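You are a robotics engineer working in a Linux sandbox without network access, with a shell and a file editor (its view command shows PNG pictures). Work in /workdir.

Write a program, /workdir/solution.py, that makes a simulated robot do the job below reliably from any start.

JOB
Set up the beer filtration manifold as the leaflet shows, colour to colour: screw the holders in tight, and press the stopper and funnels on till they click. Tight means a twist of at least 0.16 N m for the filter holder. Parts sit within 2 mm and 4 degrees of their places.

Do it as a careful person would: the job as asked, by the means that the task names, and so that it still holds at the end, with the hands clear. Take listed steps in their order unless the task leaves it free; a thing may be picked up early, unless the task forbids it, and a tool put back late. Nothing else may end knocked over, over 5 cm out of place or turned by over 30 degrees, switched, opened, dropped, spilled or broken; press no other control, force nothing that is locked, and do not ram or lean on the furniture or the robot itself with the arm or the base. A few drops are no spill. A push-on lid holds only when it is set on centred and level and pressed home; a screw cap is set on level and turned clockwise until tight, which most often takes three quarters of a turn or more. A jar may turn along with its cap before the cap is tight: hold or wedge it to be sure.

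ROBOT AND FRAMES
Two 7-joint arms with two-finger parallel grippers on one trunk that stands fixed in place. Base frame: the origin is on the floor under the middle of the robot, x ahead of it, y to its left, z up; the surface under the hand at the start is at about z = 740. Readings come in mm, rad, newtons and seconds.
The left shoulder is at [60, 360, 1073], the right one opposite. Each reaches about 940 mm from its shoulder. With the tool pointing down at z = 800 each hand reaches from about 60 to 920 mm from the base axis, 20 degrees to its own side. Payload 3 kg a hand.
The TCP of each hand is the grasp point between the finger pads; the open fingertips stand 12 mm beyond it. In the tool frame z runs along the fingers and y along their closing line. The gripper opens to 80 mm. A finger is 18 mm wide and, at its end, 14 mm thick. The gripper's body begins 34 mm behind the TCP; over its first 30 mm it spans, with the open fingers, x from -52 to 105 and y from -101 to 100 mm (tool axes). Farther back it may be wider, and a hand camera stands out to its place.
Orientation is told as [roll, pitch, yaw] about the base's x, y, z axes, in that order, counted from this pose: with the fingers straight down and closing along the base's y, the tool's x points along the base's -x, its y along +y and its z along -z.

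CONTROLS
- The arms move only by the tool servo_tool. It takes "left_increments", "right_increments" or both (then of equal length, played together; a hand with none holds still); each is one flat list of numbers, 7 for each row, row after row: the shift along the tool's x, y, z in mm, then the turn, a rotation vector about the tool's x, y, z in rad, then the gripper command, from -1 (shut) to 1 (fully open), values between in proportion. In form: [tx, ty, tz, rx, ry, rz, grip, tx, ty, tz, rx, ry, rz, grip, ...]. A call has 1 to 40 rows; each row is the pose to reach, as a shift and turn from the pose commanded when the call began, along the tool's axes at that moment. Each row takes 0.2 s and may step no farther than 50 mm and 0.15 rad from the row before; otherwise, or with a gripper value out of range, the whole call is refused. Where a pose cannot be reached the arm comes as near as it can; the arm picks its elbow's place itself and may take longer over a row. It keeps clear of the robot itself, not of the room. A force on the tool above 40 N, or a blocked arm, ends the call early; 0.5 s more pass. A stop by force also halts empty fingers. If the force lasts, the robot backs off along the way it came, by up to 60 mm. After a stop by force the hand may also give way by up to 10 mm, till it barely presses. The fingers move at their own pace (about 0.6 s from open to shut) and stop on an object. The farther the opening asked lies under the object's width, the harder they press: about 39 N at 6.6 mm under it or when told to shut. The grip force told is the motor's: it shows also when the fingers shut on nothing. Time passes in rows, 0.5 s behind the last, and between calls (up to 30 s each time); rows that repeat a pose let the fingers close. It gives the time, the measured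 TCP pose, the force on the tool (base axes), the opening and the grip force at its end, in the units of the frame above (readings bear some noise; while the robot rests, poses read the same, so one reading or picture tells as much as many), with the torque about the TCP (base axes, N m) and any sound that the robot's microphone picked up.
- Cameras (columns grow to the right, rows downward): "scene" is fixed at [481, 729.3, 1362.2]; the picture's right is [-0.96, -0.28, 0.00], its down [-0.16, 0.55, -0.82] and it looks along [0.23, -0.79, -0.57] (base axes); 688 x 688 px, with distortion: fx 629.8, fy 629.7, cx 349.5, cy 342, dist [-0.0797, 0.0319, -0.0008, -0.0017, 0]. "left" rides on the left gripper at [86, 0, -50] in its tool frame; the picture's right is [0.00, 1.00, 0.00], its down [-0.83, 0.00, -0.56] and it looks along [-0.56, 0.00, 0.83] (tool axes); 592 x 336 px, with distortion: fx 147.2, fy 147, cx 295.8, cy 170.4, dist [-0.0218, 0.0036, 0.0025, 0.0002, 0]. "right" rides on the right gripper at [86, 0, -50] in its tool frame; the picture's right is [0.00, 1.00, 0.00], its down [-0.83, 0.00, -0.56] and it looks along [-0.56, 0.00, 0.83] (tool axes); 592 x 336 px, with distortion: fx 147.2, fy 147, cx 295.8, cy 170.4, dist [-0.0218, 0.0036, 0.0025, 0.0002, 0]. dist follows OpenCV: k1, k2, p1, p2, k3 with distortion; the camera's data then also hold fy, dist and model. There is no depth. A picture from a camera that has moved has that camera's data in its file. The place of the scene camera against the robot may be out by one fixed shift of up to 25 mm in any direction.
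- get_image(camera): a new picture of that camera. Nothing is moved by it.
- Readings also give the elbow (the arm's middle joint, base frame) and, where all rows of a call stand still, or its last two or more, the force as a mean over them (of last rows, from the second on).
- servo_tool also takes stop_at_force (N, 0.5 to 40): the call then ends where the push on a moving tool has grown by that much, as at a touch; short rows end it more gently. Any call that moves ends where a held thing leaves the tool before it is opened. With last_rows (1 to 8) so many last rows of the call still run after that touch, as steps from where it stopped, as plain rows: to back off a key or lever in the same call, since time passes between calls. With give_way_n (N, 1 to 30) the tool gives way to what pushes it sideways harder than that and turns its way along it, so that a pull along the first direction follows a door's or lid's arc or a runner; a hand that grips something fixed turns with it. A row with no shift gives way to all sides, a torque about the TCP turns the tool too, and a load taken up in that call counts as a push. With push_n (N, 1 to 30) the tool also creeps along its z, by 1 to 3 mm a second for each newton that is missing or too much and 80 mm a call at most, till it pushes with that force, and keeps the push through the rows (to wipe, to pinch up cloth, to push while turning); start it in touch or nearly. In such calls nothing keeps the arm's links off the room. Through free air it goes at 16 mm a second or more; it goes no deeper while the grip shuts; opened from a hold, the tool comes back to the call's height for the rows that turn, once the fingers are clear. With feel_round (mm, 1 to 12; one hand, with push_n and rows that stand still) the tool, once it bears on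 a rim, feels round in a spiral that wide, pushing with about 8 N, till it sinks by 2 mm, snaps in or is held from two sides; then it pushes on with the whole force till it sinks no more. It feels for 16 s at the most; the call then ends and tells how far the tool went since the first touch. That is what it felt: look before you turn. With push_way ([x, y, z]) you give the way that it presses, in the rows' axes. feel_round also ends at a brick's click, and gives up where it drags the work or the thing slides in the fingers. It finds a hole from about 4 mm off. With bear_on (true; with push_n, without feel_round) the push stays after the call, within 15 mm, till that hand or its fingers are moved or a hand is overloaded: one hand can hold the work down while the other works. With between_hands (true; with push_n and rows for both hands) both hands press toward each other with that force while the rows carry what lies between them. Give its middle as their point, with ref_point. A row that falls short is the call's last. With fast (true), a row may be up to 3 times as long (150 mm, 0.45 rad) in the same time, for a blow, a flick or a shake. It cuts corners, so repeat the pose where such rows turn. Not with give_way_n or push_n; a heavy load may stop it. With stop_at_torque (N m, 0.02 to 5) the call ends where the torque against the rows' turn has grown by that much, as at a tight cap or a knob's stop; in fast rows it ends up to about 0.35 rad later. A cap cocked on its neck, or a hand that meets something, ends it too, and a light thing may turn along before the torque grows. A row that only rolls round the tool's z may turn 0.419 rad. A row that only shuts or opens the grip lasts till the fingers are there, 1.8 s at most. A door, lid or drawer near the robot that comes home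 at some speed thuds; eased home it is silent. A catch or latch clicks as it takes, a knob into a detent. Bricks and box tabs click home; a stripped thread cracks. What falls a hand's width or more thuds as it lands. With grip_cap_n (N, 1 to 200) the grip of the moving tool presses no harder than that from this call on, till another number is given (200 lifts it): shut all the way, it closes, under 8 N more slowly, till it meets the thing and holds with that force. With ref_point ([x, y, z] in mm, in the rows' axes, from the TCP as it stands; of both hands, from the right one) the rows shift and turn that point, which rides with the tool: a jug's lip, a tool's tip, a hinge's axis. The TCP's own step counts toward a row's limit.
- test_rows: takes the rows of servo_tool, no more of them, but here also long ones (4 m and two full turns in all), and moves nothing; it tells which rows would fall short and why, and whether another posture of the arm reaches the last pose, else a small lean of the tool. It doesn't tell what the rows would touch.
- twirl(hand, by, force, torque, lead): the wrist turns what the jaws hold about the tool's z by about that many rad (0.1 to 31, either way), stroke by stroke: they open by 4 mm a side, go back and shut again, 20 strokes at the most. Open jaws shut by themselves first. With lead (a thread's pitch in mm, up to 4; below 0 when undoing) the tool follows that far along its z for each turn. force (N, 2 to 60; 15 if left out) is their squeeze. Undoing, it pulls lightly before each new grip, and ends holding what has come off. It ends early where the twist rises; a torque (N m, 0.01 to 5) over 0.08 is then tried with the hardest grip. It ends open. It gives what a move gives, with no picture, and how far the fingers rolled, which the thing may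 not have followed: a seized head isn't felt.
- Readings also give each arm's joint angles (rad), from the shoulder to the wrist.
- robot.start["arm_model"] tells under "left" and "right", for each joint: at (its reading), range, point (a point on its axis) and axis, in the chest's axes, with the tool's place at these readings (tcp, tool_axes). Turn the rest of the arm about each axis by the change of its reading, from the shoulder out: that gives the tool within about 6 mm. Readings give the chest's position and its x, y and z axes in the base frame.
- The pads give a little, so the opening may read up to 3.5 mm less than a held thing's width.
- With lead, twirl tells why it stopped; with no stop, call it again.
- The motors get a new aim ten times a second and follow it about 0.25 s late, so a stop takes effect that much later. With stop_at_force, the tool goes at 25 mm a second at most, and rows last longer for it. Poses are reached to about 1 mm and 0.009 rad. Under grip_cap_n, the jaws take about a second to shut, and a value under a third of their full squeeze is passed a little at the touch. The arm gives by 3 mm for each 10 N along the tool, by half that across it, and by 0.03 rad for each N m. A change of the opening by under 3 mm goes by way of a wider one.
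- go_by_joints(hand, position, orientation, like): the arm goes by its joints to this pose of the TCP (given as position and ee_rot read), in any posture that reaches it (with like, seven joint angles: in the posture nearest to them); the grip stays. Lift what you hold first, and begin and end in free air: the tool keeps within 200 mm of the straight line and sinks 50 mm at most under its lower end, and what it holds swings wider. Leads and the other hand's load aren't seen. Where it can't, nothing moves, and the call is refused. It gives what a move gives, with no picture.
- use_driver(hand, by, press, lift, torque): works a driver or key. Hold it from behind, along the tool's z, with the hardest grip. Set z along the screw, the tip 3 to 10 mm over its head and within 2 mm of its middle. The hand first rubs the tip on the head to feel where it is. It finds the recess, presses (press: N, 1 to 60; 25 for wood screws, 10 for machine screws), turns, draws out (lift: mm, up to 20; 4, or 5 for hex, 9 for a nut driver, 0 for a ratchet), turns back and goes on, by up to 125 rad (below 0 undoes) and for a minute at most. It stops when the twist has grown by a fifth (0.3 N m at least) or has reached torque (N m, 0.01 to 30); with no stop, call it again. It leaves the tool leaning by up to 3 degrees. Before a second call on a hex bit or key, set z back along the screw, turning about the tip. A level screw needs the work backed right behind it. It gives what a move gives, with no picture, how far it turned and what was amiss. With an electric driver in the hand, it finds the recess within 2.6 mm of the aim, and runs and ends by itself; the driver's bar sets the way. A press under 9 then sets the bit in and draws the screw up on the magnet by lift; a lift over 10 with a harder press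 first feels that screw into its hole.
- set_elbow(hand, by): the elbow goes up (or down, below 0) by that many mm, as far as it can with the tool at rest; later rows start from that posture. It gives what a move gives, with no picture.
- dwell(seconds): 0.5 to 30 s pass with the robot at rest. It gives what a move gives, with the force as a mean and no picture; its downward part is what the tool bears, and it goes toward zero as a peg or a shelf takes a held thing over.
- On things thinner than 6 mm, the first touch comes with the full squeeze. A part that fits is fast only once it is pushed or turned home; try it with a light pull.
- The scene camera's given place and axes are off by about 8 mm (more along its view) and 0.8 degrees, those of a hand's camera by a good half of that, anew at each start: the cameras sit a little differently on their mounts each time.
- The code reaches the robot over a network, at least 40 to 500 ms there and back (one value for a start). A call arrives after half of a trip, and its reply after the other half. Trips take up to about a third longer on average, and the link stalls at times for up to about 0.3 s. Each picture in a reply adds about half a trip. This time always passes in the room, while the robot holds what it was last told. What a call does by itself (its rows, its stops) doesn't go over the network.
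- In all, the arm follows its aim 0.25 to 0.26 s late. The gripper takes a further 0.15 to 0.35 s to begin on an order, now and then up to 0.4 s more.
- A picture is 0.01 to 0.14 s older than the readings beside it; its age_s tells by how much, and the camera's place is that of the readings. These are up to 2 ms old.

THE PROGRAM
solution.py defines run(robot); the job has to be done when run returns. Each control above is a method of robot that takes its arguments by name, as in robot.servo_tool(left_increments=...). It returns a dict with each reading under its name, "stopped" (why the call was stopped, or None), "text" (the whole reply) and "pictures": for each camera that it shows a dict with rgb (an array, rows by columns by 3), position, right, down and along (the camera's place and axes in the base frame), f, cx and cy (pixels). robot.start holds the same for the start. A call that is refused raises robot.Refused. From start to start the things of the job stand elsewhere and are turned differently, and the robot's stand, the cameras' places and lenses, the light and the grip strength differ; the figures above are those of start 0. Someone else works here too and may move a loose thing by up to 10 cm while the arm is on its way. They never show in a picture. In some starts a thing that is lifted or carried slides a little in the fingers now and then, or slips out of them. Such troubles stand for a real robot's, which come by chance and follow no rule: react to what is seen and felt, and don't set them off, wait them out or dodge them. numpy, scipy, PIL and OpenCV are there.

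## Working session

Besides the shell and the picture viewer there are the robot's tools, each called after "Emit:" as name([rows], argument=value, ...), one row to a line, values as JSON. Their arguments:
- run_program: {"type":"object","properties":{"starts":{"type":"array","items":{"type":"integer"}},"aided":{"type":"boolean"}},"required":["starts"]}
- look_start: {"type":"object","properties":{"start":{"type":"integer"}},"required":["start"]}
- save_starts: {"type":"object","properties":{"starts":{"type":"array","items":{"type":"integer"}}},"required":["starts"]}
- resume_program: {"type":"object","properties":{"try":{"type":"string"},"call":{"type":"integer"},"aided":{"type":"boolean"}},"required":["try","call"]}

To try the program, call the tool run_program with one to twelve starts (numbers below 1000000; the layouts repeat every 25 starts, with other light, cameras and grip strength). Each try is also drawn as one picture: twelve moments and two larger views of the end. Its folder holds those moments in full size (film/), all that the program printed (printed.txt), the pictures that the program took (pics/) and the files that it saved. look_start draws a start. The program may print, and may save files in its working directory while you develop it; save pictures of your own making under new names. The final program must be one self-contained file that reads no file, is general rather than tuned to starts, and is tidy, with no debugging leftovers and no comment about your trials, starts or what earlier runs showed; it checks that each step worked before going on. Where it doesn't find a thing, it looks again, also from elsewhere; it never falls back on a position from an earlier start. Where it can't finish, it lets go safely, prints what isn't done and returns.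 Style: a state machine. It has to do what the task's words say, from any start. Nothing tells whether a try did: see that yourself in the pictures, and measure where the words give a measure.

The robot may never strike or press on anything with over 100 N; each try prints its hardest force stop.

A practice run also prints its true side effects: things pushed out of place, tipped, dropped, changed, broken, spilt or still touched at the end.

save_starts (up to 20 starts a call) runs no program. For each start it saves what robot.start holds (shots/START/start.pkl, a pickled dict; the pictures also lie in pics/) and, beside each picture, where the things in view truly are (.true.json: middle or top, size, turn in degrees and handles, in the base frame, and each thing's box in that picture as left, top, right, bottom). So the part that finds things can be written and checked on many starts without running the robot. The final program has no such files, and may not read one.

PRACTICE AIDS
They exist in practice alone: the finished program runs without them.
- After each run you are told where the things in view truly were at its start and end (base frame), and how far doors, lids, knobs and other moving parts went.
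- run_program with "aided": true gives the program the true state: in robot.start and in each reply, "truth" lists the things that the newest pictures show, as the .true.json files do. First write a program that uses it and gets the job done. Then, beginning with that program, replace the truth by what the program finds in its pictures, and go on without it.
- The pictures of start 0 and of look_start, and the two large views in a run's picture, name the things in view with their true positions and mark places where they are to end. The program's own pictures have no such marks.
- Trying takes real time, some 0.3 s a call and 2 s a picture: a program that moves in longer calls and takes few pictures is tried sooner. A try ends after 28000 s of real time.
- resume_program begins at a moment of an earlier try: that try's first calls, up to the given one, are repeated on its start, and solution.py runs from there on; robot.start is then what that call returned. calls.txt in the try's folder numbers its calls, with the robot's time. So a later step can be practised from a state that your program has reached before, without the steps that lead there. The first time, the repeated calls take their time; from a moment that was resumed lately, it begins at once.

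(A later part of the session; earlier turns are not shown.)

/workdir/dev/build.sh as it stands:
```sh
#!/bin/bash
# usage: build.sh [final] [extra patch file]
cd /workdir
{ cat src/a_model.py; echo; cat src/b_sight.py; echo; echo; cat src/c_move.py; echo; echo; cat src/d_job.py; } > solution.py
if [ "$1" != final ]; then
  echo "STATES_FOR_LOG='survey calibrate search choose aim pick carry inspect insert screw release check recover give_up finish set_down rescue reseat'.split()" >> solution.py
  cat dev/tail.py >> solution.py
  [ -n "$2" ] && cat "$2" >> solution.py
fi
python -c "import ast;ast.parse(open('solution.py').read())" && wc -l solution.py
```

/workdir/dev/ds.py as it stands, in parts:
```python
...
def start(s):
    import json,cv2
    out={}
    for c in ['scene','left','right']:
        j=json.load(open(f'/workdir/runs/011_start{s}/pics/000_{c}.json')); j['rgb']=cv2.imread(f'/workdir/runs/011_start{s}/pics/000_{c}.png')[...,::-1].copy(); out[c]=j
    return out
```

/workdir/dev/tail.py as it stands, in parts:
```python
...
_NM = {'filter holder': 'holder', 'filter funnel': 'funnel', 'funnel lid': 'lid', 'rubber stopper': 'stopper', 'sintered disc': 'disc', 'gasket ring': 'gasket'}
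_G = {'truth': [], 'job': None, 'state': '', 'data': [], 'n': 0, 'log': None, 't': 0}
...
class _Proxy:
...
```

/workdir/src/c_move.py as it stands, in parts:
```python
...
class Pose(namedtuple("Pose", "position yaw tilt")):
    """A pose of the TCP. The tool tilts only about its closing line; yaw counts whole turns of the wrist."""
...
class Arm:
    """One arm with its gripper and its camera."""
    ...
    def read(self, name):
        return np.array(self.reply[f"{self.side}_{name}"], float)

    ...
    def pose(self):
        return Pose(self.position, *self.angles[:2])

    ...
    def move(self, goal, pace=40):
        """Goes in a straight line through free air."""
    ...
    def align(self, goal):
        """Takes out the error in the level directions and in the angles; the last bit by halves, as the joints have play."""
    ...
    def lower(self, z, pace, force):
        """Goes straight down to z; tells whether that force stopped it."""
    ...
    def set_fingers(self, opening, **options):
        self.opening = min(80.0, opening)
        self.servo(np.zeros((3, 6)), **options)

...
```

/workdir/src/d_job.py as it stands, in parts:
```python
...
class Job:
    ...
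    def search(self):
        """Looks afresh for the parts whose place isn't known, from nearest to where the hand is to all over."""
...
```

View /workdir/dev/a.png

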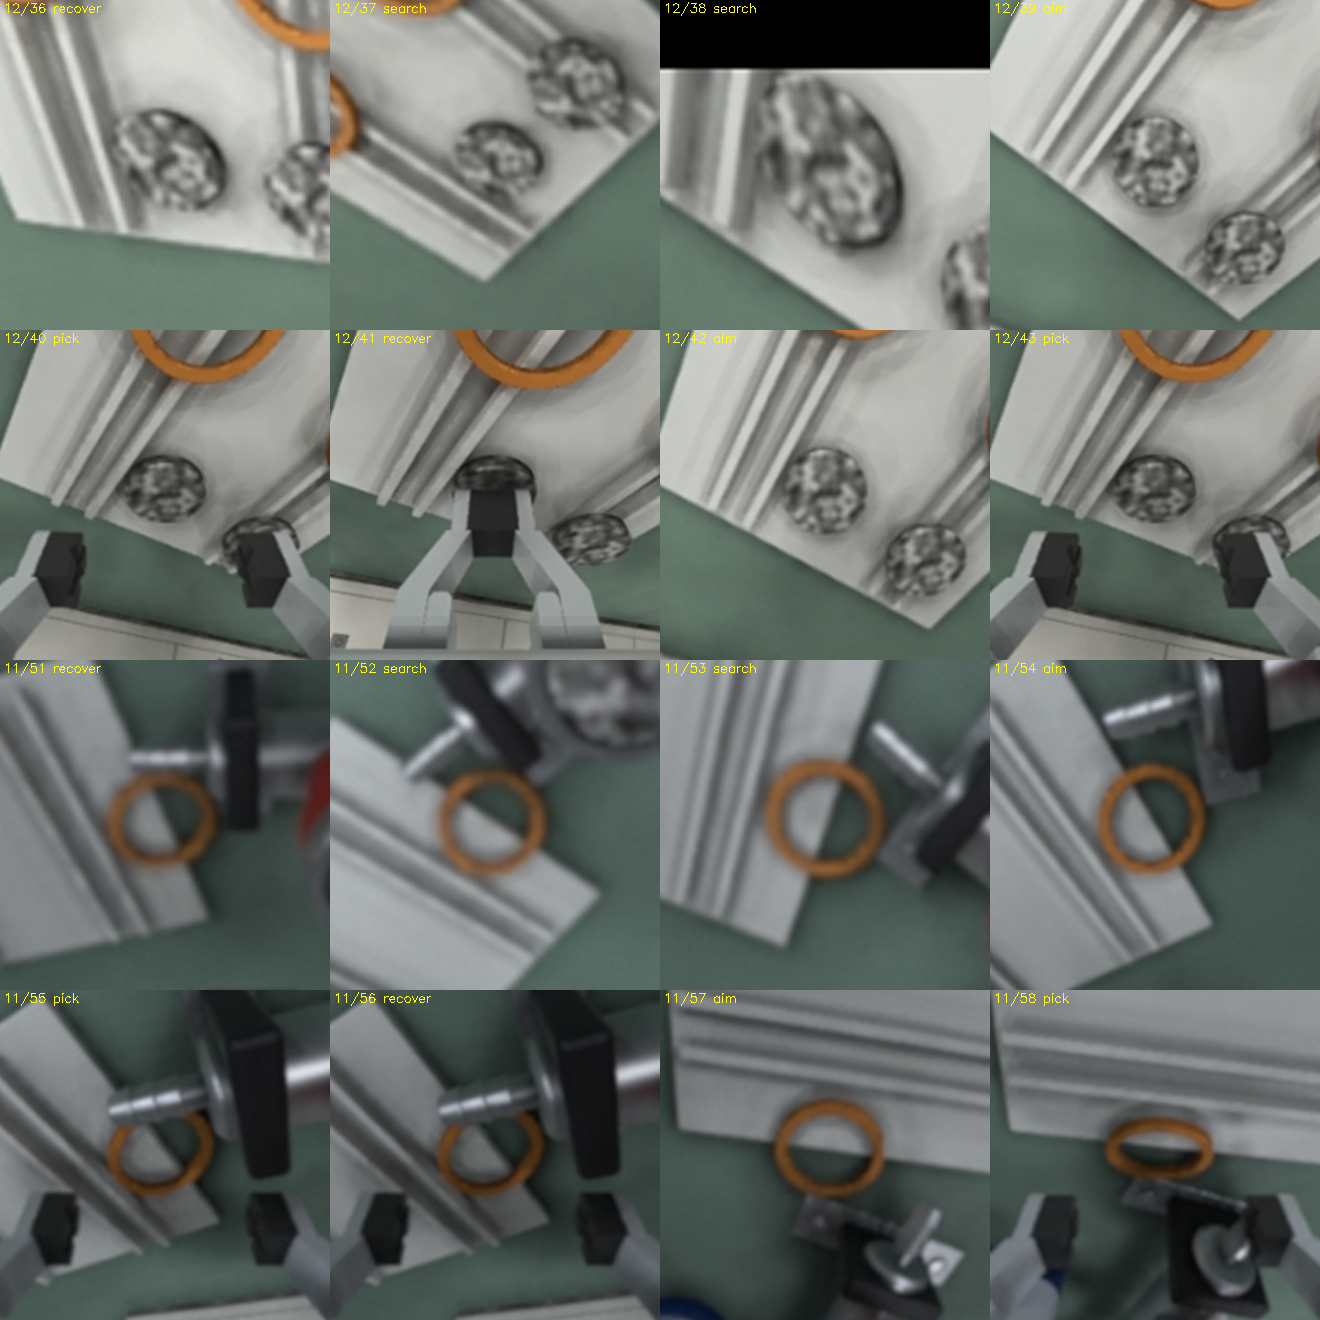

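```bash
cd /workdir/dev && cat > seat.py <<'EOF'
import re,sys,glob,numpy as np,collections
R=collections.defaultdict(list)
for f in sorted(sum((glob.glob(f'/workdir/runs/{p}*/log.txt') for p in sys.argv[1:]),[])):
    st=None; last=None; rolled=0
    for l in open(f):
        if l.startswith('['):
            if st=='insert' and last: R['touch '+kind].append(last)
            if st=='screw': R['rolled'].append(rolled)
            st=l[1:l.index(']')]; last=None; rolled=0
            m=re.search(r'(holder|stopper|disc|gasket|funnel|lid)',l); kind=m and m.group(1)
        if st=='insert' and 'servo' in l: last=(float(re.search(r'p\[(.*?)\]',l).group(1).split()[2]),'snap' in l)
        if 'rolled' in l: rolled+=float(re.search(r'rolled: ([-\d.]+)',l).group(1))
        if st=='check' and 'measure' in l and 'true-d' in l:
            mv=np.array(re.search(r'moved \[(.*?)\]',l).group(1).split(),float)[:2]
            d=np.array(re.search(r'true-d \[(.*?)\]',l).group(1).split(),float)+mv
            z=float(re.search(r'top-d (\S+)',l).group(1)); t=int(re.search(r'tilt (\d+)',l).group(1))
            R[kind].append((np.hypot(*d),z,t,np.hypot(*mv)))
            if np.hypot(*d)>1.8 or abs(z)>1.1 or t>2: print(f.split('/')[-2],l.strip()[:150])
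np.set_printoptions(precision=1,suppress=True,linewidth=200)
for k,v in R.items():
    v=np.array(v,float); print(k,len(v),'min',v.min(0),'med',np.median(v,0),'max',v.max(0))
print(np.sort(R['rolled']))
EOF
python seat.py 013 014; grep -h -A1 'by.: 10' ../runs/01[34]*/log.txt | grep twirl | grep -o 'w[0-9.]* .*\[' | cut -d' ' -f2- | sort | uniq -c
```

```text
013_start9 measure gasket True moved [1.2 0.4 0. ] seen [0.69, 1.0, 1.0] true-d [-0.5 -0.4] top-d 4.0 tilt 4
014_start14 measure disc True moved [-0.1 -1.1  0. ] seen [0.38, 0.66, 1.0] true-d [-0.4  1.2] top-d 1.4 tilt 2
014_start20 measure disc True moved [-0.8  0.3  0. ] seen [0.4, 0.75, 1.0] true-d [ 1.8 -1.3] top-d 1.4 tilt 3
014_start20 measure gasket True moved [-0.1  0.6  0. ] seen [0.58, 1.0, 1.0] true-d [-0.8 -0.6] top-d 4.0 tilt 5
014_start21 measure gasket True moved [ 1.4 -0.1  0. ] seen [0.67, 1.0, 1.0] true-d [-0.9 -1. ] top-d 4.0 tilt 5
014_start22 measure gasket True moved [0.8 0.7 0. ] seen [0.53, 1.0, 1.0] true-d [-0.1  0.2] top-d 5.0 tilt 5
touch holder 40 min [842.4   0. ] med [843.4   0. ] max [850.5   0. ]
rolled 40 min 12.094999999999999 med 12.322 max 15.953
holder 40 min [0. 0. 0. 0.] med [0.2 0.  0.  0.4] max [0.6 0.  0.  1.1]
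touch stopper 18 min [827.   1.] med [827.9   1. ] max [829.8   1. ]
stopper 18 min [0. 0. 0. 0.] med [0.1 0.  0.  0.3] max [0.3 0.  0.  2.1]
touch disc 33 min [852.3   0. ] med [852.7   0. ] max [853.9   0. ]
disc 33 min [0.1 0.4 0.  0. ] med [0.3 0.4 0.  0.4] max [1.4 1.4 3.  2.1]
touch gasket 31 min [852.3   0. ] med [853.7   0. ] max [856.7   0. ]
gasket 31 min [0.1 0.  0.  0. ] med [0.6 0.  0.  0.6] max [1.6 5.  5.  1.5]
touch funnel 30 min [903.9   1. ] med [906.1   1. ] max [910.9   1. ]
funnel 30 min [0.  0.  0.  0.1] med [0.3 0.  0.  0.5] max [0.6 0.  0.  0.9]
touch lid 30 min [929.6   0. ] med [930.5   0. ] max [936.8   0. ]
lid 30 min [0.1 0.  0.  0. ] med [0.9 0.  0.  0.7] max [1.4 0.  0.  1.4]
[12.1 12.1 12.3 12.3 12.3 12.3 12.3 12.3 12.3 12.3 12.3 12.3 12.3 12.3 12.3 12.3 12.3 12.3 12.3 12.3 12.3 12.3 12.3 12.3 12.3 12.3 12.3 12.3 12.4 12.4 12.4 12.4 12.4 12.4 12.4 12.4 12.4 12.5 12.7
 16. ]
     40  [
     40 the twist at the wrist rose to the torque asked for [
```

```bash
cd /workdir && for s in 20 21 22; do grep -B7 -E 'measure (gasket|disc) .*top-d [1-5]\.' runs/014_start$s/log.txt | grep -E '^\[check|measure'| cut -c1-120; done; grep -E '^\[(insert|release)' runs/014_start21/log.txt | cut -c1-50 | paste - - ; cat > dev/exphead.py <<'EOF'

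class _M:
    def __init__(self,*a): self.shift=np.zeros(3); self.turn=np.eye(3)
Mount=_M
def mk(robot,side):
    _G['log']=open('log.txt','w'); robot.start.setdefault('pictures',{}); 
    for s in('left','right'): robot.start['pictures'].setdefault(s,None)
    class J: grip=None; part=None
    _G['job']=J; P=_Proxy(robot); _G['truth']=robot.start.get('truth',[])
    a=Arm(P,side); a.opening=a.width; return P,a
def tr(P,a,name,ref,tag='',pic=True):
    if pic: P.get_image(camera=a.side)
    c=[t for t in _G['truth'] if _NM.get(t['name'])==name]
    t=min(c,key=lambda t:np.linalg.norm(np.array(t['centre'])[:2]-ref[:2]))
    print(tag,name,t['centre'],t['foot_top_z'],'tilt',t['tilt'],'| tcp',a.position,'F',a.read('force'),(a.reply['stopped'] or '')[:12],[l for l in a.reply['text'].split('\n') if 'heard' in l or 'felt' in l])
EOF
cat > dev/e3.py <<'EOF'
def run(robot):
    P,a=mk(robot,'right'); p=a.position; ref=np.round(p/5)*5; yaw=a.pose.yaw
    tr(P,a,'gasket',ref,'before')
    a.set_fingers(28)
    for dy in (0,-1.4):
        g=Pose(np.r_[ref[:2],870],yaw+dy,0); a.move(g); a.align(g)
        a.lower(850,0.7,6); tr(P,a,'gasket',ref,f'pat {dy}',False)
        a.move(g,8); tr(P,a,'gasket',ref,'after',False)
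EOF
cat dev/exphead.py dev/e3.py > /tmp/p.py; dev/build.sh dev /tmp/p.py
```

```text
[check] t552 #254 disc red right
   measure disc True moved [-0.8  0.3  0. ] seen [0.4, 0.75, 1.0] true-d [ 1.8 -1.3] top-d 1.4 tilt 3
[check] t660 #320 gasket red right
   measure gasket True moved [-0.1  0.6  0. ] seen [0.58, 1.0, 1.0] true-d [-0.8 -0.6] top-d 4.0 tilt 5
[check] t613 #336 gasket red right
   measure gasket True moved [ 1.4 -0.1  0. ] seen [0.67, 1.0, 1.0] true-d [-0.9 -1. ] top-d 4.0 tilt 5
[check] t597 #262 gasket blue right
   measure gasket True moved [0.8 0.7 0. ] seen [0.53, 1.0, 1.0] true-d [-0.1  0.2] top-d 5.0 tilt 5
[insert] t144 #89 blue holder blue left	[release] t208 #95 blue holder blue left
[insert] t306 #168 red holder red left	[release] t370 #174 red holder red left
[insert] t413 #205 stopper black left	[release] t424 #208 stopper black left
[insert] t472 #239 disc blue right	[release] t478 #244 disc blue right
[insert] t516 #270 disc red right	[release] t521 #272 disc red right
[insert] t558 #298 gasket blue right	[release] t566 #303 gasket blue right
[insert] t606 #332 gasket red right	[release] t610 #334 gasket red right
[insert] t652 #364 blue funnel blue left	[release] t666 #372 blue funnel blue left
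[insert] t707 #402 red funnel red left	[release] t719 #408 red funnel red left
[insert] t769 #440 lid blue right	[release] t778 #444 lid blue right
[insert] t830 #477 lid red right	[release] t836 #479 lid red right
1100 solution.py
```

Emit:
resume_program(try="014_start22", call=262, aided=true)

```text
start 22: the program ran to its end; ended at 572 s after 9 calls; force stops 3, the hardest at 46 N; side effects: none; picture: runs/015_start22/film.png
truly, at the start (base frame, mm): sintered disc middle [597.0, -219.0, 757.0], turned -100.0 degrees; gasket ring middle [528.0, -207.0, 755.0], turned -100.0 degrees; funnel lid middle [463.0, 183.0, 752.0], turned -161.0 degrees; sintered disc middle [582.0, -302.0, 757.0], turned -100.0 degrees; gasket ring middle [513.0, -289.0, 755.0], turned -100.0 degrees; funnel lid middle [631.0, 3.0, 752.0], turned -62.0 degrees; filter holder middle [537.0, 460.0, 769.0], turned -56.0 degrees; filter funnel middle [417.0, 381.0, 779.0], turned 120.0 degrees; filter holder middle [587.0, 386.0, 769.0], turned -56.0 degrees; filter funnel middle [447.0, 44.0, 779.0], turned -156.0 degrees; rubber stopper middle [672.0, 141.0, 755.0], turned -12.0 degrees; drying board middle [555.0, -254.0, 746.0], turned -100.0 degrees; socket block middle [562.0, 423.0, 752.0], turned -56.0 degrees; manifold leaflet middle [840.0, -27.0, 873.0], turned -82.0 degrees
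truly, at the end (base frame, mm): sintered disc middle [559.0, -4.0, 816.0], turned -89.0 degrees; gasket ring middle [528.0, -207.0, 755.0], turned -100.0 degrees; funnel lid middle [463.0, 183.0, 752.0], turned -161.0 degrees; sintered disc middle [560.0, 185.0, 841.0], turned -87.0 degrees; gasket ring middle [559.0, 186.0, 843.0], turned -89.0 degrees; funnel lid middle [631.0, 3.0, 752.0], turned -62.0 degrees; filter holder middle [560.0, 185.0, 818.0], turned -18.0 degrees; filter funnel middle [417.0, 381.0, 779.0], turned 120.0 degrees; filter holder middle [176.0, 42.0, 66.0], turned 11.0 degrees; filter funnel middle [446.0, 43.0, 779.0], turned -157.0 degrees; rubber stopper middle [672.0, 141.0, 755.0], turned -12.0 degrees; socket block middle [561.0, 422.0, 752.0], turned -56.0 degrees; manifold leaflet middle [840.0, -27.0, 873.0], turned -82.0 degrees
before gasket [559.0, 186.0, 845.0] [840.0, 850.0] tilt 4 | tcp [560.2 186.3 872.4] F [ 0.4 -0.1  0.3]  []
pat 0 gasket [559.0, 186.0, 843.0] [841.0, 846.0] tilt 0 | tcp [560.2 185.1 858. ] F [-1.  -0.5  0.7] stopped in r []
after gasket [559.0, 186.0, 843.0] [841.0, 846.0] tilt 0 | tcp [559.8 185.  869.7] F [ 0.2  0.9 -0.8]  []
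pat -1.4 gasket [559.0, 186.0, 843.0] [841.0, 846.0] tilt 0 | tcp [560.  184.2 858. ] F [-0.6 -1.2  0.3] stopped in r []
after gasket [559.0, 186.0, 843.0] [841.0, 846.0] tilt 0 | tcp [560.1 185.6 868.9] F [ 0.  -0.7  0.6]  []
```

Emit:
resume_program(try="014_start21", call=336, aided=true)

```text
start 21: the program ran to its end; ended at 593 s after 10 calls; force stops 0; side effects: none; picture: runs/016_start21/film.png
truly, at the start (base frame, mm): sintered disc middle [730.0, -257.0, 757.0], turned -112.0 degrees; gasket ring middle [665.0, -231.0, 755.0], turned -112.0 degrees; funnel lid middle [719.0, -50.0, 752.0], turned 39.0 degrees; sintered disc middle [698.0, -335.0, 757.0], turned -112.0 degrees; gasket ring middle [633.0, -309.0, 755.0], turned -112.0 degrees; funnel lid middle [487.0, -86.0, 752.0], turned 155.0 degrees; filter holder middle [573.0, 300.0, 769.0], turned -118.0 degrees; filter funnel middle [720.0, 325.0, 779.0], turned 94.0 degrees; filter holder middle [531.0, 220.0, 769.0], turned -118.0 degrees; filter funnel middle [469.0, 26.0, 779.0], turned 125.0 degrees; rubber stopper middle [716.0, 98.0, 755.0], turned -52.0 degrees; socket block middle [552.0, 260.0, 752.0], turned -118.0 degrees; drying board middle [681.0, -283.0, 746.0], turned -112.0 degrees; air filter middle [465.0, 595.0, 769.0], turned -90.0 degrees
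truly, at the end (base frame, mm): sintered disc middle [730.0, -257.0, 757.0], turned -112.0 degrees; gasket ring middle [665.0, -231.0, 755.0], turned -112.0 degrees; funnel lid middle [719.0, -50.0, 752.0], turned 39.0 degrees; sintered disc middle [673.0, -169.0, 744.0], turned -103.0 degrees; gasket ring middle [633.0, -309.0, 755.0], turned -112.0 degrees; funnel lid middle [487.0, -86.0, 752.0], turned 155.0 degrees; filter holder middle [610.0, 85.0, 817.0], turned -122.0 degrees; filter funnel middle [720.0, 325.0, 779.0], turned 94.0 degrees; filter holder middle [485.0, 106.0, 763.0], turned 55.0 degrees; filter funnel middle [469.0, 26.0, 779.0], turned 125.0 degrees; rubber stopper middle [716.0, 98.0, 755.0], turned -52.0 degrees; drying board middle [681.0, -283.0, 746.0], turned -112.0 degrees; hose plug middle [406.0, -708.0, 748.0], turned 0.0 degrees; hose plug middle [466.0, -748.0, 748.0], turned 0.0 degrees
before gasket [633.0, -309.0, 755.0] [753.0, 758.0] tilt 0 | tcp [ 629.7 -368.4  868. ] F [ 0.6  0.9 -0.4]  []
pat 0 gasket [633.0, -309.0, 755.0] [753.0, 758.0] tilt 0 | tcp [ 629.8 -369.7  849.5] F [-0.2 -0.4  0.6]  []
after gasket [633.0, -309.0, 755.0] [753.0, 758.0] tilt 0 | tcp [ 629.7 -369.3  869.7] F [ 0.1 -0.2  0.3]  []
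pat -1.4 gasket [633.0, -309.0, 755.0] [753.0, 758.0] tilt 0 | tcp [ 630.6 -370.3  850.2] F [ 0.  -0.2 -0.1]  []
after gasket [633.0, -309.0, 755.0] [753.0, 758.0] tilt 0 | tcp [ 630.5 -370.6  868.9] F [-0.6 -0.8 -0.2]  []
```

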